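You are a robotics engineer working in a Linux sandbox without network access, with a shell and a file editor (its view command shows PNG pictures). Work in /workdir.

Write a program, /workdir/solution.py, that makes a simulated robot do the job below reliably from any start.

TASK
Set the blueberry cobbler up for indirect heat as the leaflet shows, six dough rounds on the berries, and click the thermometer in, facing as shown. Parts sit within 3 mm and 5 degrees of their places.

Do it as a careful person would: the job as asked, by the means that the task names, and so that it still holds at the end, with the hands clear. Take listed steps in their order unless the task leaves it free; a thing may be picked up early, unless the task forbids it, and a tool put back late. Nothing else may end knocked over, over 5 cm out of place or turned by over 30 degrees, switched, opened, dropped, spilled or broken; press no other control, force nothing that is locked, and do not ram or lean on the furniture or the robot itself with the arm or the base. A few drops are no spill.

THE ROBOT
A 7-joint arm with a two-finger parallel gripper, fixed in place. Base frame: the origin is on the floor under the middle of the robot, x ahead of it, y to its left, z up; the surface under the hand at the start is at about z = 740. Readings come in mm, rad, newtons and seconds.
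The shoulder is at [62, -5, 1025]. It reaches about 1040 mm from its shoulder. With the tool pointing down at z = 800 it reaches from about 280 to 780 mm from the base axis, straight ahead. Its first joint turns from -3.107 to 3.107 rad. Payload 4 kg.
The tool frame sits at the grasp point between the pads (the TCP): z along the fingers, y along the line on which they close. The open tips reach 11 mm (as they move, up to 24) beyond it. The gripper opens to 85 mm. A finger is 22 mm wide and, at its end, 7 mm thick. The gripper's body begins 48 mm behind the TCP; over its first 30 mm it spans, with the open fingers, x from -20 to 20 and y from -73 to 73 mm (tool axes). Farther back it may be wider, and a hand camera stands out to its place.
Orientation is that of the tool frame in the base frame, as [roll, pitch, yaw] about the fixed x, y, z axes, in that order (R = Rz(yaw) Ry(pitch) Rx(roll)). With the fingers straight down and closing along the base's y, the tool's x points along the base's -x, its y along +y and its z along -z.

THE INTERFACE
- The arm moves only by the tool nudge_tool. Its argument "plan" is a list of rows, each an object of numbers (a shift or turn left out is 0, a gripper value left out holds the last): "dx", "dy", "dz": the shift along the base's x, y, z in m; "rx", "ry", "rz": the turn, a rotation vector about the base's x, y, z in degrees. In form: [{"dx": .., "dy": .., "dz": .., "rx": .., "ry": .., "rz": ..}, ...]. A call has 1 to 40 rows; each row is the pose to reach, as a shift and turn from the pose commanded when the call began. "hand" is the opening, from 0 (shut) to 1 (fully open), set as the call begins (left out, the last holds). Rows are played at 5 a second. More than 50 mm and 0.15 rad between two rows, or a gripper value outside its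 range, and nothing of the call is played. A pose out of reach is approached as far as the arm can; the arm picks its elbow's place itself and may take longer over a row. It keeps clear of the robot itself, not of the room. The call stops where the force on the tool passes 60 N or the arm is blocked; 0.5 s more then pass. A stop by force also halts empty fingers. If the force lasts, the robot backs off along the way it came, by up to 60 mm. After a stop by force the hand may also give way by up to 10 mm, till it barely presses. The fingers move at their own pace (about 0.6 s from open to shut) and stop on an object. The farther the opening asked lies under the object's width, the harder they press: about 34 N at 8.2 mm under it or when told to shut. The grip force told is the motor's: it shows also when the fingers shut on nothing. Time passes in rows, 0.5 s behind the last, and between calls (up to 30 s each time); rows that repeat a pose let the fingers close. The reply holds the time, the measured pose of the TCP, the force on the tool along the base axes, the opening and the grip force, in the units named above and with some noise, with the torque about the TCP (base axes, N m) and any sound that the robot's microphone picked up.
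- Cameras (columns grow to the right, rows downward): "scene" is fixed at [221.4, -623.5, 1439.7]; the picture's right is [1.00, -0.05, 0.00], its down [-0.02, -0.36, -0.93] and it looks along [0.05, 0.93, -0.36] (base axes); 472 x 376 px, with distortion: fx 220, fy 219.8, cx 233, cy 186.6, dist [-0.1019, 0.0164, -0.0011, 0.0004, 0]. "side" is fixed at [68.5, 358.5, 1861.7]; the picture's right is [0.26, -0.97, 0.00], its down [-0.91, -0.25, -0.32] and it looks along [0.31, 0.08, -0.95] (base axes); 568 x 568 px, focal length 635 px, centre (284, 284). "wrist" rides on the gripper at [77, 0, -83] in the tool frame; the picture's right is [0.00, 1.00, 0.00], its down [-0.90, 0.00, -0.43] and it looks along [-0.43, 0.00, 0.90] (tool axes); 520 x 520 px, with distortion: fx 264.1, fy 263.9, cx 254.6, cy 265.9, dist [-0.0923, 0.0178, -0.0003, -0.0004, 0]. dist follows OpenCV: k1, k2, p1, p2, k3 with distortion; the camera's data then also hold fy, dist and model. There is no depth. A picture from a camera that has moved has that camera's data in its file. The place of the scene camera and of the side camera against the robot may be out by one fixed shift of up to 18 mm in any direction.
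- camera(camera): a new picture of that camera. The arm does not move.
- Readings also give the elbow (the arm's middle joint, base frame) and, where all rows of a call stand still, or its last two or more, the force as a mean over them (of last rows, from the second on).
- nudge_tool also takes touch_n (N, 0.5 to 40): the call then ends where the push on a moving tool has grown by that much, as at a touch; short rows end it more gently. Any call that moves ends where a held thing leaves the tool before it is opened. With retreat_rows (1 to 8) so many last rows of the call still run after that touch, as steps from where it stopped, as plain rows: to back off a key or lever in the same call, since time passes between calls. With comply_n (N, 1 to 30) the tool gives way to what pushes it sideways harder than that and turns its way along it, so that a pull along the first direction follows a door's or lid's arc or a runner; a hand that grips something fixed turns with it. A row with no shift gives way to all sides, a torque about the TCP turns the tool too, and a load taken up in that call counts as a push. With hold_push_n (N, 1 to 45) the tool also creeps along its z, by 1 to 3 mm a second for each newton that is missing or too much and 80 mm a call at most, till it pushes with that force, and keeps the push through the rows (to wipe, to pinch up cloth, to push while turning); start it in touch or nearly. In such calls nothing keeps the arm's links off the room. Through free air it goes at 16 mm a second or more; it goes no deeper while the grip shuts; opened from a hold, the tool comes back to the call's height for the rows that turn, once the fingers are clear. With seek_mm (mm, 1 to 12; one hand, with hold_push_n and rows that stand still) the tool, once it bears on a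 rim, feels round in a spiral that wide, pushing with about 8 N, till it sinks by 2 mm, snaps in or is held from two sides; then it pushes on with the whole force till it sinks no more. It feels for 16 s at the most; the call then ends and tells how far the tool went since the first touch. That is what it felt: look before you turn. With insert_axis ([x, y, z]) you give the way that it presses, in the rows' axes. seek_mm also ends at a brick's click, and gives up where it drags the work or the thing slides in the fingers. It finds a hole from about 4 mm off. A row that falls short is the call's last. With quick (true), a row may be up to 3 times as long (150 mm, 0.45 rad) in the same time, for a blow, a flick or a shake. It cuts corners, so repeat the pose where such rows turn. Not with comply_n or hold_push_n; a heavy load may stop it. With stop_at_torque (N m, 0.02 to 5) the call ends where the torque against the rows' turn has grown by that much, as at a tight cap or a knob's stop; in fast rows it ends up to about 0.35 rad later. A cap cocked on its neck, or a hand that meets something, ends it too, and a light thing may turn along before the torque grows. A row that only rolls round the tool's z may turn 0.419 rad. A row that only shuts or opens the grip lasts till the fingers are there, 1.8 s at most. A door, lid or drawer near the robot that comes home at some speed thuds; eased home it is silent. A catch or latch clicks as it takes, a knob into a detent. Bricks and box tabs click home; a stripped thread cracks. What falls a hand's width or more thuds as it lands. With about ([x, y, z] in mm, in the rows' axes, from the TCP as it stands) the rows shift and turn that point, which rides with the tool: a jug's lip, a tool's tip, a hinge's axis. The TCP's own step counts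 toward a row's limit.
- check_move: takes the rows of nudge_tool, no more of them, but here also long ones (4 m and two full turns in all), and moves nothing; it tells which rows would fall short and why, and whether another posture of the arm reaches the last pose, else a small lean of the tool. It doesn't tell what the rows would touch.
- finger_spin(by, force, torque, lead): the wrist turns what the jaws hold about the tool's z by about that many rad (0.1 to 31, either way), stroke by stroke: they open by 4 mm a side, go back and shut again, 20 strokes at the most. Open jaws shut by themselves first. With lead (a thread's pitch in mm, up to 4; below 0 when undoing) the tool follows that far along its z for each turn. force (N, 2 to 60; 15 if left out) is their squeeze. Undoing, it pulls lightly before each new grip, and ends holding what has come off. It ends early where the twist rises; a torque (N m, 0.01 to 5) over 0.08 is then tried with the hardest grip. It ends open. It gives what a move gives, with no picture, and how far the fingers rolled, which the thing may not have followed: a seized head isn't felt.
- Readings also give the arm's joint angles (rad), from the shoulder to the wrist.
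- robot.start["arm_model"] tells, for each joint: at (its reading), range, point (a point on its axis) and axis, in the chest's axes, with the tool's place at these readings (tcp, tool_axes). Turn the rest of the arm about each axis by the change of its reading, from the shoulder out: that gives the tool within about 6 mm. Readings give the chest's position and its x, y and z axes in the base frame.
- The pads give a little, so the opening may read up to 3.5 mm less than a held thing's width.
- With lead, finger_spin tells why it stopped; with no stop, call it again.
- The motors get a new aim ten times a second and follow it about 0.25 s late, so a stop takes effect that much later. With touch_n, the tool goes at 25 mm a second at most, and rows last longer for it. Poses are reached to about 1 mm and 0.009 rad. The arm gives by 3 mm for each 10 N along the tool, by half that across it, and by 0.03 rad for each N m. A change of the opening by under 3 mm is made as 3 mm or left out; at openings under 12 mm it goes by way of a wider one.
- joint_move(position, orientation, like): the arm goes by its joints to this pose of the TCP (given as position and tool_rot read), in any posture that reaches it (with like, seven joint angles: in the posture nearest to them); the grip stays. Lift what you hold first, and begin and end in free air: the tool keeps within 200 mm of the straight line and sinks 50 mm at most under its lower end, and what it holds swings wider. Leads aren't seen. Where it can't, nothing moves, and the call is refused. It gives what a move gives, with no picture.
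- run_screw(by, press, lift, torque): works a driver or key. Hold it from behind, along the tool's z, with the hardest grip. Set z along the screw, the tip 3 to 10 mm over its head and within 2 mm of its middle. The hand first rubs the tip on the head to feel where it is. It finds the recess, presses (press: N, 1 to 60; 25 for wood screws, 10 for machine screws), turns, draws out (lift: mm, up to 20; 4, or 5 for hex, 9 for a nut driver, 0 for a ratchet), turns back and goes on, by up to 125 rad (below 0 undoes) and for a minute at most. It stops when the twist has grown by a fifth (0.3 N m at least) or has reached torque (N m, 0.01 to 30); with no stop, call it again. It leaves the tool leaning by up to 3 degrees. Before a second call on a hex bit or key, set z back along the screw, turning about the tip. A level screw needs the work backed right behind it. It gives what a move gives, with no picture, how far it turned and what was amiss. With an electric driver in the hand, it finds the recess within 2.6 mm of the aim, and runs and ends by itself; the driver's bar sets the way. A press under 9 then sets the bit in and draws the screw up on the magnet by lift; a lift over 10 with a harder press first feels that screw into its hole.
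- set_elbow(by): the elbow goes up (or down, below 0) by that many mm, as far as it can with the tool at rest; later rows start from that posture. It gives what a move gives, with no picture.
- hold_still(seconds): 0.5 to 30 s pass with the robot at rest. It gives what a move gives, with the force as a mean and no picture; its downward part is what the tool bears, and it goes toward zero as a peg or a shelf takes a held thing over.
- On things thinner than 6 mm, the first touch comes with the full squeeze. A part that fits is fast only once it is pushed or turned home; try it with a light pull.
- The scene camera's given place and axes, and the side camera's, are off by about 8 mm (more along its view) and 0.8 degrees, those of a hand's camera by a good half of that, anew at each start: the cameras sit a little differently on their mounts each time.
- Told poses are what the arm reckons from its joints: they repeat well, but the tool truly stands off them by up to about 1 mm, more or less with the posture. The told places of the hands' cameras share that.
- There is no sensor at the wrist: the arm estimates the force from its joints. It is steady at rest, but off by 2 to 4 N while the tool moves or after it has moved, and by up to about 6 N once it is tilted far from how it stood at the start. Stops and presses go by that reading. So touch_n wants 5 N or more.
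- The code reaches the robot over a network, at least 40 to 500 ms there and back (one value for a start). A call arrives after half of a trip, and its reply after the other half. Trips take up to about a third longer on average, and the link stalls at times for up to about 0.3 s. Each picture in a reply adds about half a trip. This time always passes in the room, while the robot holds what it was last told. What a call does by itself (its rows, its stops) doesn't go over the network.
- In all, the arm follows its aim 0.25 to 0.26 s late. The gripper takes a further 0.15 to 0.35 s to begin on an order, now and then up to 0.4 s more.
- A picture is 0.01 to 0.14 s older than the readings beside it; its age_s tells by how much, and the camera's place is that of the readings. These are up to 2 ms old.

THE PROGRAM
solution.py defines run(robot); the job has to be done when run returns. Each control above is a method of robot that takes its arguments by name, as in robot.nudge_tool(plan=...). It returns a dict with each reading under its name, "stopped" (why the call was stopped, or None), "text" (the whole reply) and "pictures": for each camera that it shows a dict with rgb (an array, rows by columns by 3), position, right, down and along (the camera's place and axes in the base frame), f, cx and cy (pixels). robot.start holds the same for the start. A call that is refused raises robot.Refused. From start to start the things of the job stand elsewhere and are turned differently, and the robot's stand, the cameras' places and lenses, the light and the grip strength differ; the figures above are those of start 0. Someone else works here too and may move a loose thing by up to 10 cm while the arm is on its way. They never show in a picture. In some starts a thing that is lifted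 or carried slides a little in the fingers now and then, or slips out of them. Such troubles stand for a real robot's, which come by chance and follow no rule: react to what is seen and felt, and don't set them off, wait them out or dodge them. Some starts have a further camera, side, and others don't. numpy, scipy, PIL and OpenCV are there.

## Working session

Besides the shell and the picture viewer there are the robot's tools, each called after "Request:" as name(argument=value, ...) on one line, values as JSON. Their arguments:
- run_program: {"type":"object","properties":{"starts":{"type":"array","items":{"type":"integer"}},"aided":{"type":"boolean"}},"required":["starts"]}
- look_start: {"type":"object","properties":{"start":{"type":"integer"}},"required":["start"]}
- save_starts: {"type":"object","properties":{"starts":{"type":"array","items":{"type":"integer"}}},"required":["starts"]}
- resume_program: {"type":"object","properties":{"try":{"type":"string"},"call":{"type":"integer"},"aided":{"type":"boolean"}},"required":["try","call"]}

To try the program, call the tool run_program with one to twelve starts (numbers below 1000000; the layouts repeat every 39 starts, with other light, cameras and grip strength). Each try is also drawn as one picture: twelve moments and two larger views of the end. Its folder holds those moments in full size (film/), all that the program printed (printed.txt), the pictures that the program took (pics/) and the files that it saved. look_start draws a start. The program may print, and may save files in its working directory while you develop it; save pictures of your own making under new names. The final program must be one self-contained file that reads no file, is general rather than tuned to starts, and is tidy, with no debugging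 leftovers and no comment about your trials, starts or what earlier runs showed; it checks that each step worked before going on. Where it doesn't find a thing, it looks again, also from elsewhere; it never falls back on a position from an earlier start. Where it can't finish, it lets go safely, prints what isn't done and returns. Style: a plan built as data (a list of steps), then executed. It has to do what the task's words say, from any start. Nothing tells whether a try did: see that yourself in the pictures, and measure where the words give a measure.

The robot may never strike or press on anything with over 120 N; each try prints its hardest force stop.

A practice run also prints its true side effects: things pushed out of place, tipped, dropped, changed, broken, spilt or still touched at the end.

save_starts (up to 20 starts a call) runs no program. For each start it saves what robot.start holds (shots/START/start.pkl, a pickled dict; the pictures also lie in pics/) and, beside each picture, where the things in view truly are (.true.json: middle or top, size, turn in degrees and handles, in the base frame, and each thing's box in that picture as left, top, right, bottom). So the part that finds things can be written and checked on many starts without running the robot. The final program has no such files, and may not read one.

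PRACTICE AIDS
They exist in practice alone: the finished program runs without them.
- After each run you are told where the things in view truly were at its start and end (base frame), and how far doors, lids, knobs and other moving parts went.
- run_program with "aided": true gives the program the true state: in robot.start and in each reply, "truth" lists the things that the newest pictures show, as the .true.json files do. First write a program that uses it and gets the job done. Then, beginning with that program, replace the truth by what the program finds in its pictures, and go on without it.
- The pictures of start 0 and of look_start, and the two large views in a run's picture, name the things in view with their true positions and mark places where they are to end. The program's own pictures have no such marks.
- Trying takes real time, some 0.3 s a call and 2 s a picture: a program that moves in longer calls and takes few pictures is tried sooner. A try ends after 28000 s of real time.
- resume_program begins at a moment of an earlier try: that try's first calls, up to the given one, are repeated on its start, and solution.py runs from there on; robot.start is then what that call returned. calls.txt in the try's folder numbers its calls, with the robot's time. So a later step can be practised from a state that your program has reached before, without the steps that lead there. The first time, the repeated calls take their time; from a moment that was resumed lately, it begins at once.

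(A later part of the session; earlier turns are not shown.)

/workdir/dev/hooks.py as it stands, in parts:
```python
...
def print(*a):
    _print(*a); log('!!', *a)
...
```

Request:
run_program(starts=[85,93,95,96,97,98,99,100,101,102], aided=true)

```text
start 85: the program ran to its end; ended at 576 s after 269 calls; force stops 0; side effects: none; picture: runs/049_start85/film.png
truly, at the start (base frame, mm): iron baking grate middle [385.0, -430.0, 757.0], turned -180.0 degrees; heat shield middle [653.0, -387.0, 750.0], turned -89.0 degrees; wire trivet middle [40.0, -568.0, 755.0], turned 59.0 degrees; blueberry dish middle [56.0, -242.0, 766.0], turned 178.0 degrees; dough round middle [458.0, -185.0, 758.0], turned -151.0 degrees; dough round middle [764.0, -229.0, 750.0], turned -87.0 degrees; dough round middle [300.0, -179.0, 756.0], turned 105.0 degrees; dough round middle [498.0, -285.0, 758.0], turned -149.0 degrees; dough round middle [406.0, -286.0, 758.0], turned -87.0 degrees; dough round middle [312.0, -255.0, 758.0], turned -63.0 degrees; grate thermometer middle [573.0, -197.0, 748.0], turned -174.0 degrees; floured board middle [405.0, -249.0, 744.0], turned -179.0 degrees; wooden block middle [635.0, -225.0, 751.0], turned -180.0 degrees; leaflet middle [409.0, -682.0, 873.0], turned -173.0 degrees
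truly, at the end (base frame, mm): iron baking grate middle [385.0, -430.0, 757.0], turned 180.0 degrees; heat shield middle [399.0, -430.0, 767.0], turned 0.0 degrees; wire trivet middle [399.0, -430.0, 776.0], turned 0.0 degrees; blueberry dish middle [399.0, -430.0, 817.0], turned 180.0 degrees; dough round middle [455.0, -402.0, 835.0], turned -174.0 degrees; dough round middle [399.0, -403.0, 835.0], turned -132.0 degrees; dough round middle [342.0, -401.0, 835.0], turned 89.0 degrees; dough round middle [454.0, -457.0, 835.0], turned 128.0 degrees; dough round middle [344.0, -458.0, 835.0], turned -87.0 degrees; dough round middle [399.0, -458.0, 835.0], turned -94.0 degrees; grate thermometer middle [254.0, -352.0, 798.0], turned 180.0 degrees; floured board middle [405.0, -249.0, 744.0], turned -179.0 degrees; leaflet middle [409.0, -682.0, 873.0], turned -173.0 degrees; wooden block middle [635.0, -225.0, 751.0], turned -180.0 degrees
Done.

start 93: the program ran to its end; ended at 548 s after 298 calls; force stops 0; side effects: none; picture: runs/049_start93/film.png
truly, at the start (base frame, mm): iron baking grate middle [452.0, -446.0, 757.0], turned -178.0 degrees; heat shield middle [723.0, -450.0, 750.0], turned -95.0 degrees; wire trivet middle [43.0, -476.0, 755.0], turned -18.0 degrees; blueberry dish middle [130.0, -229.0, 766.0], turned 179.0 degrees; dough round middle [514.0, -202.0, 758.0], turned -178.0 degrees; dough round middle [408.0, -192.0, 758.0], turned -56.0 degrees; dough round middle [306.0, -181.0, 754.0], turned 155.0 degrees; dough round middle [517.0, -287.0, 758.0], turned -178.0 degrees; dough round middle [440.0, -279.0, 758.0], turned -86.0 degrees; dough round middle [321.0, -281.0, 757.0], turned -49.0 degrees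; grate thermometer middle [608.0, -242.0, 748.0], turned 155.0 degrees; floured board middle [439.0, -242.0, 744.0], turned -178.0 degrees; wooden block middle [685.0, -225.0, 751.0], turned -180.0 degrees
truly, at the end (base frame, mm): iron baking grate middle [452.0, -446.0, 757.0], turned -178.0 degrees; heat shield middle [467.0, -445.0, 767.0], turned -178.0 degrees; wire trivet middle [468.0, -445.0, 776.0], turned 2.0 degrees; blueberry dish middle [468.0, -446.0, 817.0], turned 2.0 degrees; dough round middle [468.0, -475.0, 835.0], turned 132.0 degrees; dough round middle [410.0, -420.0, 835.0], turned -76.0 degrees; dough round middle [466.0, -419.0, 835.0], turned 105.0 degrees; dough round middle [524.0, -473.0, 835.0], turned 86.0 degrees; dough round middle [412.0, -475.0, 835.0], turned -99.0 degrees; dough round middle [522.0, -417.0, 835.0], turned -60.0 degrees; grate thermometer middle [318.0, -373.0, 798.0], turned -177.0 degrees; floured board middle [439.0, -242.0, 744.0], turned -178.0 degrees; leaflet middle [495.0, -688.0, 873.0], turned 180.0 degrees; wooden block middle [685.0, -225.0, 751.0], turned -180.0 degrees
Trouble with the front left dough round: the dough round isn't where it was.
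Done.

start 95: the program ran to its end; ended at 814 s after 369 calls; force stops 0; side effects: none; picture: runs/049_start95/film.png
truly, at the start (base frame, mm): iron baking grate middle [452.0, -440.0, 757.0], turned 176.0 degrees; heat shield middle [726.0, -448.0, 750.0], turned 77.0 degrees; wire trivet middle [70.0, -608.0, 755.0], turned -161.0 degrees; blueberry dish middle [138.0, -270.0, 766.0], turned -174.0 degrees; dough round middle [528.0, -215.0, 758.0], turned 177.0 degrees; dough round middle [433.0, -188.0, 758.0], turned -85.0 degrees; dough round middle [341.0, -180.0, 758.0], turned -100.0 degrees; dough round middle [524.0, -289.0, 758.0], turned -114.0 degrees; dough round middle [414.0, -275.0, 758.0], turned -100.0 degrees; dough round middle [340.0, -291.0, 758.0], turned 16.0 degrees; grate thermometer middle [590.0, -191.0, 752.0], turned -77.0 degrees; floured board middle [450.0, -247.0, 744.0], turned 177.0 degrees; wooden block middle [685.0, -225.0, 751.0], turned -180.0 degrees
truly, at the end (base frame, mm): iron baking grate middle [452.0, -440.0, 757.0], turned 176.0 degrees; heat shield middle [467.0, -442.0, 767.0], turned -4.0 degrees; wire trivet middle [468.0, -442.0, 776.0], turned 176.0 degrees; blueberry dish middle [467.0, -442.0, 817.0], turned -4.0 degrees; dough round middle [408.0, -466.0, 835.0], turned 127.0 degrees; dough round middle [524.0, -418.0, 835.0], turned -105.0 degrees; dough round middle [467.0, -414.0, 835.0], turned -170.0 degrees; dough round middle [464.0, -470.0, 835.0], turned -156.0 degrees; dough round middle [412.0, -410.0, 835.0], turned -74.0 degrees; dough round middle [520.0, -474.0, 835.0], turned -61.0 degrees; grate thermometer middle [326.0, -353.0, 798.0], turned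 176.0 degrees; floured board middle [450.0, -247.0, 744.0], turned 177.0 degrees; wooden block middle [685.0, -225.0, 751.0], turned -180.0 degrees; leaflet middle [483.0, -699.0, 873.0], turned 179.0 degrees
Trouble with the dish on the trivet: the dish isn't in the fingers.
Trouble with the dish on the trivet: the dish isn't where it was.
Trouble with the dish on the trivet: the dish isn't where it was.
Done.

start 96: the program ran to its end; ended at 722 s after 351 calls; force stops 0; side effects: none; picture: runs/049_start96/film.png
truly, at the start (base frame, mm): iron baking grate middle [540.0, 480.0, 757.0], turned -88.0 degrees; heat shield middle [528.0, 781.0, 750.0], turned -176.0 degrees; wire trivet middle [561.0, 186.0, 755.0], turned 180.0 degrees; blueberry dish middle [348.0, 174.0, 766.0], turned -85.0 degrees; dough round middle [271.0, 595.0, 756.0], turned -93.0 degrees; dough round middle [274.0, 460.0, 757.0], turned -145.0 degrees; dough round middle [274.0, 364.0, 750.0], turned -62.0 degrees; dough round middle [347.0, 837.0, 750.0], turned 62.0 degrees; dough round middle [392.0, 583.0, 758.0], turned -58.0 degrees; dough round middle [391.0, 418.0, 758.0], turned -70.0 degrees; grate thermometer middle [350.0, 675.0, 748.0], turned 66.0 degrees; gas valve middle [465.0, -100.0, 764.0], turned -73.0 degrees; gas valve middle [395.0, -100.0, 764.0], turned -90.0 degrees; gas valve middle [535.0, -100.0, 764.0], turned -56.0 degrees; sealing washer middle [407.0, -185.0, 762.0], turned -90.0 degrees; sealing washer middle [465.0, -185.0, 762.0], turned -90.0 degrees
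truly, at the end (base frame, mm): iron baking grate middle [540.0, 480.0, 757.0], turned -88.0 degrees; heat shield middle [540.0, 494.0, 767.0], turned 92.0 degrees; wire trivet middle [540.0, 494.0, 776.0], turned 92.0 degrees; blueberry dish middle [538.0, 493.0, 817.0], turned 92.0 degrees; dough round middle [511.0, 492.0, 835.0], turned -166.0 degrees; dough round middle [508.0, 549.0, 835.0], turned 95.0 degrees; dough round middle [513.0, 438.0, 835.0], turned -31.0 degrees; dough round middle [567.0, 495.0, 835.0], turned 3.0 degrees; dough round middle [568.0, 439.0, 835.0], turned -139.0 degrees; dough round middle [565.0, 551.0, 835.0], turned -75.0 degrees; grate thermometer middle [466.0, 346.0, 798.0], turned -88.0 degrees; floured board middle [343.0, 505.0, 744.0], turned -90.0 degrees; leaflet middle [800.0, 499.0, 873.0], turned -91.0 degrees; wooden block middle [325.0, 735.0, 751.0], turned -90.0 degrees
Done.

start 97: the program ran to its end; ended at 567 s after 320 calls; force stops 0; side effects: none; picture: runs/049_start97/film.png
truly, at the start (base frame, mm): iron baking grate middle [579.0, 496.0, 757.0], turned -93.0 degrees; heat shield middle [557.0, 781.0, 750.0], turned 17.0 degrees; wire trivet middle [679.0, 86.0, 755.0], turned -178.0 degrees; blueberry dish middle [394.0, 175.0, 766.0], turned -94.0 degrees; dough round middle [345.0, 608.0, 757.0], turned -53.0 degrees; dough round middle [344.0, 489.0, 758.0], turned -67.0 degrees; dough round middle [342.0, 349.0, 750.0], turned 81.0 degrees; dough round middle [418.0, 565.0, 758.0], turned -21.0 degrees; dough round middle [418.0, 489.0, 758.0], turned 2.0 degrees; dough round middle [586.0, 253.0, 750.0], turned -32.0 degrees; grate thermometer middle [337.0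, 696.0, 748.0], turned 5.0 degrees; floured board middle [381.0, 489.0, 744.0], turned -90.0 degrees
truly, at the end (base frame, mm): iron baking grate middle [579.0, 496.0, 757.0], turned -93.0 degrees; heat shield middle [581.0, 510.0, 767.0], turned 86.0 degrees; wire trivet middle [581.0, 509.0, 776.0], turned -94.0 degrees; blueberry dish middle [581.0, 509.0, 817.0], turned 87.0 degrees; dough round middle [606.0, 452.0, 835.0], turned -85.0 degrees; dough round middle [611.0, 564.0, 835.0], turned -38.0 degrees; dough round middle [552.0, 511.0, 835.0], turned 174.0 degrees; dough round middle [549.0, 456.0, 835.0], turned -38.0 degrees; dough round middle [610.0, 508.0, 835.0], turned -24.0 degrees; dough round middle [556.0, 567.0, 835.0], turned -88.0 degrees; grate thermometer middle [494.0, 370.0, 798.0], turned -93.0 degrees; floured board middle [381.0, 489.0, 744.0], turned -90.0 degrees; leaflet middle [828.0, 578.0, 873.0], turned -87.0 degrees; wooden block middle [375.0, 735.0, 751.0], turned -90.0 degrees
Trouble with the front left dough round: the dough round isn't in the fingers.
Done.

start 98: the program ran to its end; ended at 604 s after 327 calls; force stops 0; side effects: none; picture: runs/049_start98/film.png
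truly, at the start (base frame, mm): iron baking grate middle [640.0, 135.0, 757.0], turned -92.0 degrees; heat shield middle [659.0, 434.0, 750.0], turned -80.0 degrees; wire trivet middle [721.0, -280.0, 755.0], turned -87.0 degrees; blueberry dish middle [442.0, -196.0, 766.0], turned -89.0 degrees; dough round middle [395.0, 301.0, 756.0], turned 126.0 degrees; dough round middle [490.0, 92.0, 758.0], turned 67.0 degrees; dough round middle [461.0, -16.0, 750.0], turned 58.0 degrees; dough round middle [403.0, 479.0, 750.0], turned 31.0 degrees; dough round middle [487.0, 257.0, 758.0], turned -64.0 degrees; dough round middle [672.0, -91.0, 750.0], turned -92.0 degrees; grate thermometer middle [485.0, 524.0, 748.0], turned -83.0 degrees; floured board middle [447.0, 173.0, 744.0], turned -95.0 degrees; wooden block middle [425.0, 385.0, 751.0], turned -90.0 degrees
truly, at the end (base frame, mm): iron baking grate middle [640.0, 135.0, 757.0], turned -92.0 degrees; heat shield middle [641.0, 149.0, 767.0], turned -92.0 degrees; wire trivet middle [642.0, 149.0, 776.0], turned -92.0 degrees; blueberry dish middle [641.0, 150.0, 817.0], turned 88.0 degrees; dough round middle [667.0, 93.0, 835.0], turned 90.0 degrees; dough round middle [672.0, 205.0, 835.0], turned 87.0 degrees; dough round middle [614.0, 206.0, 835.0], turned 94.0 degrees; dough round middle [668.0, 148.0, 835.0], turned -16.0 degrees; dough round middle [611.0, 93.0, 835.0], turned -142.0 degrees; dough round middle [614.0, 151.0, 835.0], turned -96.0 degrees; grate thermometer middle [557.0, 7.0, 798.0], turned -92.0 degrees; floured board middle [447.0, 173.0, 744.0], turned -95.0 degrees; leaflet middle [892.0, 217.0, 873.0], turned -87.0 degrees; wooden block middle [425.0, 385.0, 751.0],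 turned -90.0 degrees
Trouble with the thermometer clicked in, facing the front: the thermometer isn't in the fingers.
Done.

start 99: the program ran to its end; ended at 612 s after 342 calls; force stops 0; side effects: none; picture: runs/049_start99/film.png
truly, at the start (base frame, mm): iron baking grate middle [732.0, -23.0, 757.0], turned -135.0 degrees; heat shield middle [973.0, 144.0, 750.0], turned -55.0 degrees; wire trivet middle [491.0, -272.0, 755.0], turned -140.0 degrees; blueberry dish middle [386.0, -136.0, 766.0], turned 48.0 degrees; dough round middle [664.0, 248.0, 756.0], turned 69.0 degrees; dough round middle [588.0, 151.0, 758.0], turned -112.0 degrees; dough round middle [485.0, 81.0, 756.0], turned 165.0 degrees; dough round middle [717.0, 167.0, 758.0], turned 48.0 degrees; dough round middle [640.0, 98.0, 758.0], turned -43.0 degrees; dough round middle [586.0, 45.0, 758.0], turned -20.0 degrees; grate thermometer middle [826.0, 371.0, 748.0], turned 114.0 degrees; leaflet middle [812.0, -266.0, 873.0], turned -138.0 degrees; floured board middle [614.0, 124.0, 744.0], turned -135.0 degrees
truly, at the end (base frame, mm): iron baking grate middle [732.0, -23.0, 757.0], turned -135.0 degrees; heat shield middle [743.0, -15.0, 767.0], turned -135.0 degrees; wire trivet middle [744.0, -14.0, 776.0], turned -135.0 degrees; blueberry dish middle [743.0, -14.0, 817.0], turned -136.0 degrees; dough round middle [764.0, 46.0, 835.0], turned 70.0 degrees; dough round middle [803.0, 5.0, 835.0], turned -127.0 degrees; dough round middle [723.0, 6.0, 835.0], turned -76.0 degrees; dough round middle [723.0, -73.0, 835.0], turned 32.0 degrees; dough round middle [763.0, -33.0, 835.0], turned -72.0 degrees; dough round middle [683.0, -33.0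, 835.0], turned -111.0 degrees; grate thermometer middle [584.0, -59.0, 798.0], turned -135.0 degrees; floured board middle [614.0, 124.0, 744.0], turned -135.0 degrees; wooden block middle [750.0, 290.0, 751.0], turned -135.0 degrees; leaflet middle [812.0, -266.0, 873.0], turned -138.0 degrees
Done.

start 100: the program ran to its end; ended at 3436 s after 2127 calls; force stops 0; side effects: none; picture: runs/049_start100/film.png
truly, at the start (base frame, mm): iron baking grate middle [486.0, 443.0, 757.0], turned -88.0 degrees; heat shield middle [448.0, 744.0, 750.0], turned 7.0 degrees; wire trivet middle [529.0, 53.0, 755.0], turned -114.0 degrees; blueberry dish middle [315.0, 21.0, 766.0], turned 99.0 degrees; dough round middle [254.0, 810.0, 750.0], turned 155.0 degrees; dough round middle [256.0, 455.0, 758.0], turned -67.0 degrees; dough round middle [245.0, 360.0, 758.0], turned -144.0 degrees; dough round middle [324.0, 558.0, 758.0], turned 91.0 degrees; dough round middle [459.0, 245.0, 750.0], turned -153.0 degrees; dough round middle [324.0, 325.0, 755.0], turned -109.0 degrees; grate thermometer middle [231.0, 540.0, 755.0], turned 160.0 degrees; gas valve middle [415.0, -150.0, 764.0], turned -73.0 degrees; gas valve middle [485.0, -150.0, 764.0], turned -56.0 degrees; gas valve middle [345.0, -150.0, 764.0], turned -90.0 degrees; sealing washer middle [473.0, -235.0, 762.0], turned -90.0 degrees; sealing washer middle [415.0, -235.0, 762.0], turned -90.0 degrees
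truly, at the end (base frame, mm): iron baking grate middle [483.0, 443.0, 757.0], turned -88.0 degrees; heat shield middle [482.0, 458.0, 767.0], turned 92.0 degrees; wire trivet middle [482.0, 458.0, 776.0], turned -88.0 degrees; blueberry dish middle [482.0, 457.0, 817.0], turned -87.0 degrees; dough round middle [454.0, 456.0, 835.0], turned 82.0 degrees; dough round middle [510.0, 458.0, 835.0], turned -116.0 degrees; dough round middle [458.0, 401.0, 835.0], turned -166.0 degrees; dough round middle [507.0, 515.0, 835.0], turned 74.0 degrees; dough round middle [513.0, 403.0, 835.0], turned -143.0 degrees; dough round middle [451.0, 511.0, 835.0], turned -67.0 degrees; grate thermometer middle [410.0, 308.0, 798.0], turned -88.0 degrees; floured board middle [293.0, 455.0, 744.0], turned -90.0 degrees; leaflet middle [713.0, 430.0, 873.0], turned -91.0 degrees; wooden block middle [275.0, 685.0, 751.0], turned -90.0 degrees
Trouble with the trivet in the shield: the trivet doesn't come to sit in its place.
Trouble with the trivet in the shield: the trivet doesn't come to sit in its place.
Trouble with the trivet in the shield: the trivet doesn't come to sit in its place.
Trouble with the trivet in the shield: the trivet doesn't come to sit in its place.
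Trouble with the trivet in the shield: the trivet doesn't come to sit in its place.
Trouble with the trivet in the shield: the trivet doesn't come to sit in its place.
Trouble with the thermometer clicked in, facing the front: the thermometer doesn't go into the socket.
Done.

start 101: the program ran to its end; ended at 582 s after 314 calls; force stops 0; side effects: none; picture: runs/049_start101/film.png
truly, at the start (base frame, mm): iron baking grate middle [542.0, 484.0, 757.0], turned -88.0 degrees; heat shield middle [517.0, 791.0, 750.0], turned 18.0 degrees; wire trivet middle [585.0, 136.0, 755.0], turned -19.0 degrees; blueberry dish middle [360.0, 177.0, 766.0], turned -82.0 degrees; dough round middle [294.0, 478.0, 758.0], turned 91.0 degrees; dough round middle [303.0, 402.0, 758.0], turned -14.0 degrees; dough round middle [308.0, 659.0, 750.0], turned 58.0 degrees; dough round middle [263.0, 846.0, 750.0], turned 60.0 degrees; dough round middle [373.0, 497.0, 758.0], turned 6.0 degrees; dough round middle [533.0, 293.0, 750.0], turned 168.0 degrees; grate thermometer middle [352.0, 572.0, 756.0], turned -170.0 degrees; gas valve middle [395.0, -100.0, 764.0], turned -90.0 degrees; gas valve middle [465.0, -100.0, 764.0], turned -73.0 degrees; gas valve middle [535.0, -100.0, 764.0], turned -56.0 degrees; floured board middle [336.0, 494.0, 744.0], turned -86.0 degrees
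truly, at the end (base frame, mm): iron baking grate middle [542.0, 484.0, 757.0], turned -88.0 degrees; heat shield middle [543.0, 499.0, 767.0], turned 92.0 degrees; wire trivet middle [543.0, 499.0, 776.0], turned -88.0 degrees; blueberry dish middle [543.0, 499.0, 817.0], turned 93.0 degrees; dough round middle [518.0, 442.0, 835.0], turned 75.0 degrees; dough round middle [512.0, 555.0, 835.0], turned -44.0 degrees; dough round middle [571.0, 500.0, 835.0], turned 6.0 degrees; dough round middle [516.0, 497.0, 835.0], turned -5.0 degrees; dough round middle [573.0, 444.0, 835.0], turned -13.0 degrees; dough round middle [568.0, 556.0, 835.0], turned 163.0 degrees; grate thermometer middle [470.0, 351.0, 798.0], turned -87.0 degrees; floured board middle [336.0, 494.0, 744.0], turned -86.0 degrees; leaflet middle [792.0, 563.0, 873.0], turned -89.0 degrees; wooden block middle [325.0, 735.0, 751.0], turned -90.0 degrees
Trouble with the heat shield on the grate: the heat shield isn't where it was.
Done.

start 102: the program ran to its end; ended at 587 s after 294 calls; force stops 0; side effects: none; picture: runs/049_start102/film.png
truly, at the start (base frame, mm): iron baking grate middle [473.0, -433.0, 757.0], turned -178.0 degrees; heat shield middle [756.0, -416.0, 750.0], turned 178.0 degrees; wire trivet middle [117.0, -542.0, 755.0], turned -173.0 degrees; blueberry dish middle [77.0, -296.0, 766.0], turned -3.0 degrees; dough round middle [426.0, -257.0, 758.0], turned -2.0 degrees; dough round middle [527.0, -268.0, 758.0], turned -18.0 degrees; dough round middle [372.0, -193.0, 754.0], turned 80.0 degrees; dough round middle [836.0, -249.0, 750.0], turned -47.0 degrees; dough round middle [347.0, -282.0, 750.0], turned -174.0 degrees; dough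 round middle [653.0, -261.0, 750.0], turned -55.0 degrees; grate thermometer middle [758.0, -172.0, 748.0], turned -99.0 degrees; gas valve middle [-100.0, -435.0, 764.0], turned -146.0 degrees; gas valve middle [-100.0, -365.0, 764.0], turned -163.0 degrees
truly, at the end (base frame, mm): iron baking grate middle [473.0, -433.0, 757.0], turned -178.0 degrees; heat shield middle [487.0, -432.0, 767.0], turned -178.0 degrees; wire trivet middle [487.0, -432.0, 776.0], turned -178.0 degrees; blueberry dish middle [488.0, -433.0, 817.0], turned -178.0 degrees; dough round middle [489.0, -460.0, 835.0], turned -46.0 degrees; dough round middle [487.0, -405.0, 835.0], turned -69.0 degrees; dough round middle [431.0, -407.0, 835.0], turned 73.0 degrees; dough round middle [543.0, -402.0, 835.0], turned -12.0 degrees; dough round middle [545.0, -458.0, 835.0], turned 172.0 degrees; dough round middle [433.0, -462.0, 835.0], turned -83.0 degrees; grate thermometer middle [340.0, -359.0, 798.0], turned -178.0 degrees; floured board middle [505.0, -243.0, 744.0], turned 180.0 degrees; leaflet middle [510.0, -690.0, 873.0], turned -179.0 degrees; wooden block middle [735.0, -225.0, 751.0], turned -180.0 degrees
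Done.
```

```bash
cd /workdir; sed -n '/^== the heat/,/^== the dish/p' runs/049_start100/log.txt | grep -E "^==|sits|beneath|!!|nudge|lowered|grate " | cut -c1-175 | head -48
```

```text
== the heat shield on the grate t 71.60
    nudge 103.80 stopped in row 5: the force on the tool changed by ()  (5.90 0.98) (1.40 -2.30 1.20) 2.90 30.80
  lowered [-0.5 -0.8  4.7] [ 1.  -0.9  2.7] 1.20 2.90 30.80
  grate 0.98 (0.68 0.09)
  #21 sits heat shield (0 0) 0.88 miss 0.58 [-0.6 -0.1] err [-0.9  1.  -0.2] yaw -0.1 truetilt 0
== the trivet in the shield t 113.00
  lowered [ 0.  -0.1 -0. ] [ 0.3 -0.1 -0.2] 4.90 48.10 35.30
  grate 0.99 (0.19 0.09)
  #27 sits trivet (0 0) 0.88 miss 1.00 [-0.9  0.4] err [-0.4  0.5  0.6] yaw -0.2 truetilt 0
  #28 beneath heat shield 0.96 [6.4 0.1] miss 6.41 err [-0.6 -5.4 -0.3] yaw -0.2 truetilt 0 before err [-0.9  1.  -0.2] yaw -0.1 truetilt 0
  lowered [-0.   0.1  0. ] [0.8 0.2 0.1] 3.70 48.10 34.90
  grate 0.99 (0.15 0.03)
  #34 sits heat shield (0 0) 0.69 miss 9.20 [-0.5 -9.2] err [-0.8 -8.1  0.8] yaw -0.1 truetilt 0
  lowered [ 0.3 -0.3  1.5] [ 1.  -0.1 -0.1] 4.60 3.20 30.10
  grate 0.99 (0.03 0.01)
  #40 sits heat shield (0 0) 0.94 miss 0.84 [-0.8  0.3] err [-0.1  1.4  0.8] yaw -0.0 truetilt 0
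  lowered [-0.   0.5 -0. ] [ 0.2  0.9 -0.2] 3.40 48.10 34.70
  grate 0.98 (0.12 0.09)
  #46 sits trivet (0 0) 0.89 miss 1.56 [-1.   1.2] err [-0.5  0.3  0.6] yaw -0.0 truetilt 0
  #47 beneath heat shield 0.96 [6.3 0. ] miss 6.00 err [ 0.1 -4.9  0.8] yaw -0.2 truetilt 0 before err [-0.1  1.4  0.8] yaw -0.0 truetilt 0
  lowered [ 0.1  0.2 -0. ] [0.5 0.5 0. ] 4.60 48.10 34.60
  grate 0.98 (0.10 0.04)
  #53 sits heat shield (0 0) 0.70 miss 8.83 [-0.8 -8.8] err [-0.1 -7.8  0.8] yaw 0.2 truetilt 0
  lowered [ 0.2 -0.3  1.2] [ 0.8  0.2 -0.3] 2.30 3.20 30.90
  grate 0.96 (0.28 0.09)
  #59 sits heat shield (0 0) 0.95 miss 1.43 [-1.3  0.6] err [ 0.4  1.4 -1. ] yaw -0.2 truetilt 0
  lowered [ 0.3  0.5 -0. ] [ 0.   0.4 -0.3] 4.40 48.10 34.50
  grate 0.97 (0.16 0.04)
  #65 sits trivet (0 0) 0.87 miss 2.12 [-1.9  1. ] err [-0.2  0.8  0.6] yaw 0.1 truetilt 0
  #66 beneath heat shield 0.94 [ 6.8 -0. ] miss 6.31 err [ 0.6 -5.4 -1. ] yaw -0.4 truetilt 0 before err [ 0.4  1.4 -1. ] yaw -0.2 truetilt 0
  lowered [ 0.1  0.1 -0. ] [ 1.2 -0.  -0. ] 3.40 48.10 34.30
  grate 0.99 (0.12 0.04)
  #72 sits heat shield (0 0) 0.70 miss 9.40 [-1.4 -9.3] err [ 0.4 -8.4  0.8] yaw -0.3 truetilt 0
  lowered [ 0.3 -0.2  1.4] [ 0.4  0.1 -0.3] 3.70 3.20 30.70
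  grate 0.98 (0.83 0.09)
  #78 sits heat shield (0 0) 0.93 miss 1.39 [-1.2  0.7] err [-0.3  1.6  0.8] yaw -0.1 truetilt 0
  lowered [-0.2 -0.1  0. ] [ 0.8 -0.2  0. ] 4.40 48.10 34.70
  grate 0.96 (0.19 0.07)
  #84 sits trivet (0 0) 0.90 miss 1.56 [-1.6  0.2] err [-0.4  1.   0.6] yaw -0.0 truetilt 0
  #85 beneath heat shield 0.93 [6.5 0.5] miss 5.77 err [ 0.5 -4.9  0.8] yaw -0.1 truetilt 0 before err [-0.3  1.6  0.8] yaw -0.1 truetilt 0
  lowered [ 0.1 -0.3  0. ] [0.8 0.2 0.3] 5.10 48.10 35.00
  grate 0.98 (0.26 0.06)
  #91 sits heat shield (0 0) 0.69 miss 8.15 [-0.8 -8.1] err [ 0.4 -7.2 -1. ] yaw -0.0 truetilt 0
  lowered [ 0.3 -0.2  1.5] [ 0.4  0.3 -0.4] 3.00 3.20 30.00
  grate 0.96 (0.22 0.06)
  #97 sits heat shield (0 0) 0.91 miss 1.30 [-1.1  0.7] err [ 0.2  0.4 -0.4] yaw -0.0 truetilt 0
!! Trouble with the trivet in the shield: the trivet doesn't come to sit in its place.
  lowered [-0.1  0.2  0. ] [ 0.7  0.6 -0.2] 4.10 48.10 34.40
```

```bash
cd /workdir && grep -h " there " runs/049*/log.txt | python3 -c "
import sys,re
E={}; last=None
for l in sys.stdin:
    m=re.match(r'\s*#(\d+) there (.*?) (-?\d+) (\S+) \((\S+) ',l); n=int(m[1]); second=last==n-1; last=n
    E.setdefault((m[2],second),[]).append((float(m[4]),float(m[5])))
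for k,v in sorted(E.items()): v.sort(); print(k,len(v),'median',v[len(v)//2][0],[x[0] for x in v[:5]],'gaps',sorted(x[1] for x in v)[-3:])
"; sed -n '/^== the dish/,/^== the front middle/p' runs/049_start95/log.txt | grep -E "top |there|!!|nudge|lost" | cut -c1-150
```

```text
('dish', False) 22 median 0.82 [0.7, 0.77, 0.78, 0.79, 0.8] gaps [2.21, 2.33, 2.4]
('dish', True) 22 median 0.75 [0.64, 0.66, 0.66, 0.67, 0.68] gaps [3.38, 4.58, 5.7]
('dough round', False) 67 median 0.8 [0.0, 0.57, 0.57, 0.63, 0.67] gaps [4.29, 4.61, 4.68]
('dough round', True) 66 median 0.7 [0.52, 0.55, 0.56, 0.58, 0.59] gaps [2.58, 2.76, 3.3]
('heat shield', False) 36 median 0.94 [0.04, 0.78, 0.82, 0.87, 0.88] gaps [1.54, 1.66, 2.43]
('heat shield', True) 35 median 0.93 [0.8, 0.84, 0.84, 0.89, 0.9] gaps [2.3, 2.42, 2.54]
('thermometer', False) 18 median 0.95 [0.78, 0.87, 0.87, 0.88, 0.88] gaps [2.19, 2.52, 3.18]
('thermometer', True) 18 median 0.93 [0.8, 0.8, 0.81, 0.83, 0.84] gaps [2.13, 2.16, 3.07]
('trivet', False) 64 median 0.9 [0.84, 0.85, 0.85, 0.85, 0.86] gaps [1.08, 1.22, 1.32]
('trivet', True) 64 median 0.81 [0.76, 0.76, 0.77, 0.77, 0.77] gaps [1.19, 1.19, 1.19]
  #39 top dish [ 137.5 -270.4  739.3] tilt 0.0 err [-0.5 -0.4 -0.7] yaw -0.0 truetilt 0
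  #40 there dish 105 0.82 (0.51 0.61)
  #41 there dish 77 0.70 (3.14 0.94)
    nudge 275.50 stopped in row 6: the held thing left the tool; th ()  (12.01 0.46) (-2.00 2.20 0.30) 0.00 26.20
  lost 0.00 26.20
!! Trouble with the dish on the trivet: the dish isn't in the fingers.
  #43 top dish [ 136.5 -270.2  739.3] tilt 0.0 err [-1.5 -0.2 -0.7] yaw 0.4 truetilt 0
  #44 there dish 105 0.81 (0.85 0.58)
  #45 there dish 77 0.73 (2.13 0.76)
  #50 top dish [ 463.7 -442.5  790.5] tilt 0.0 err [-1.3 -0.5 -0.5] yaw 0.0 truetilt 0
  #51 there dish 105 0.82 (2.21 0.68)
  #52 there dish 77 0.75 (4.58 3.08)
!! Trouble with the dish on the trivet: the dish isn't where it was.
  #53 top dish [ 464.  -442.8  790.5] tilt 0.0 err [-1.  -0.8 -0.5] yaw 0.1 truetilt 0
  #54 there dish 105 0.81 (2.33 0.80)
  #55 there dish 78 0.67 (5.70 2.46)
!! Trouble with the dish on the trivet: the dish isn't where it was.
  #56 top dish [ 463.9 -442.8  790.5] tilt 0.0 err [-1.1 -0.8 -0.5] yaw 0.0 truetilt 0
  #57 there dish 105 0.78 (2.14 0.93)
  #58 there dish 78 0.70 (3.38 1.00)
```

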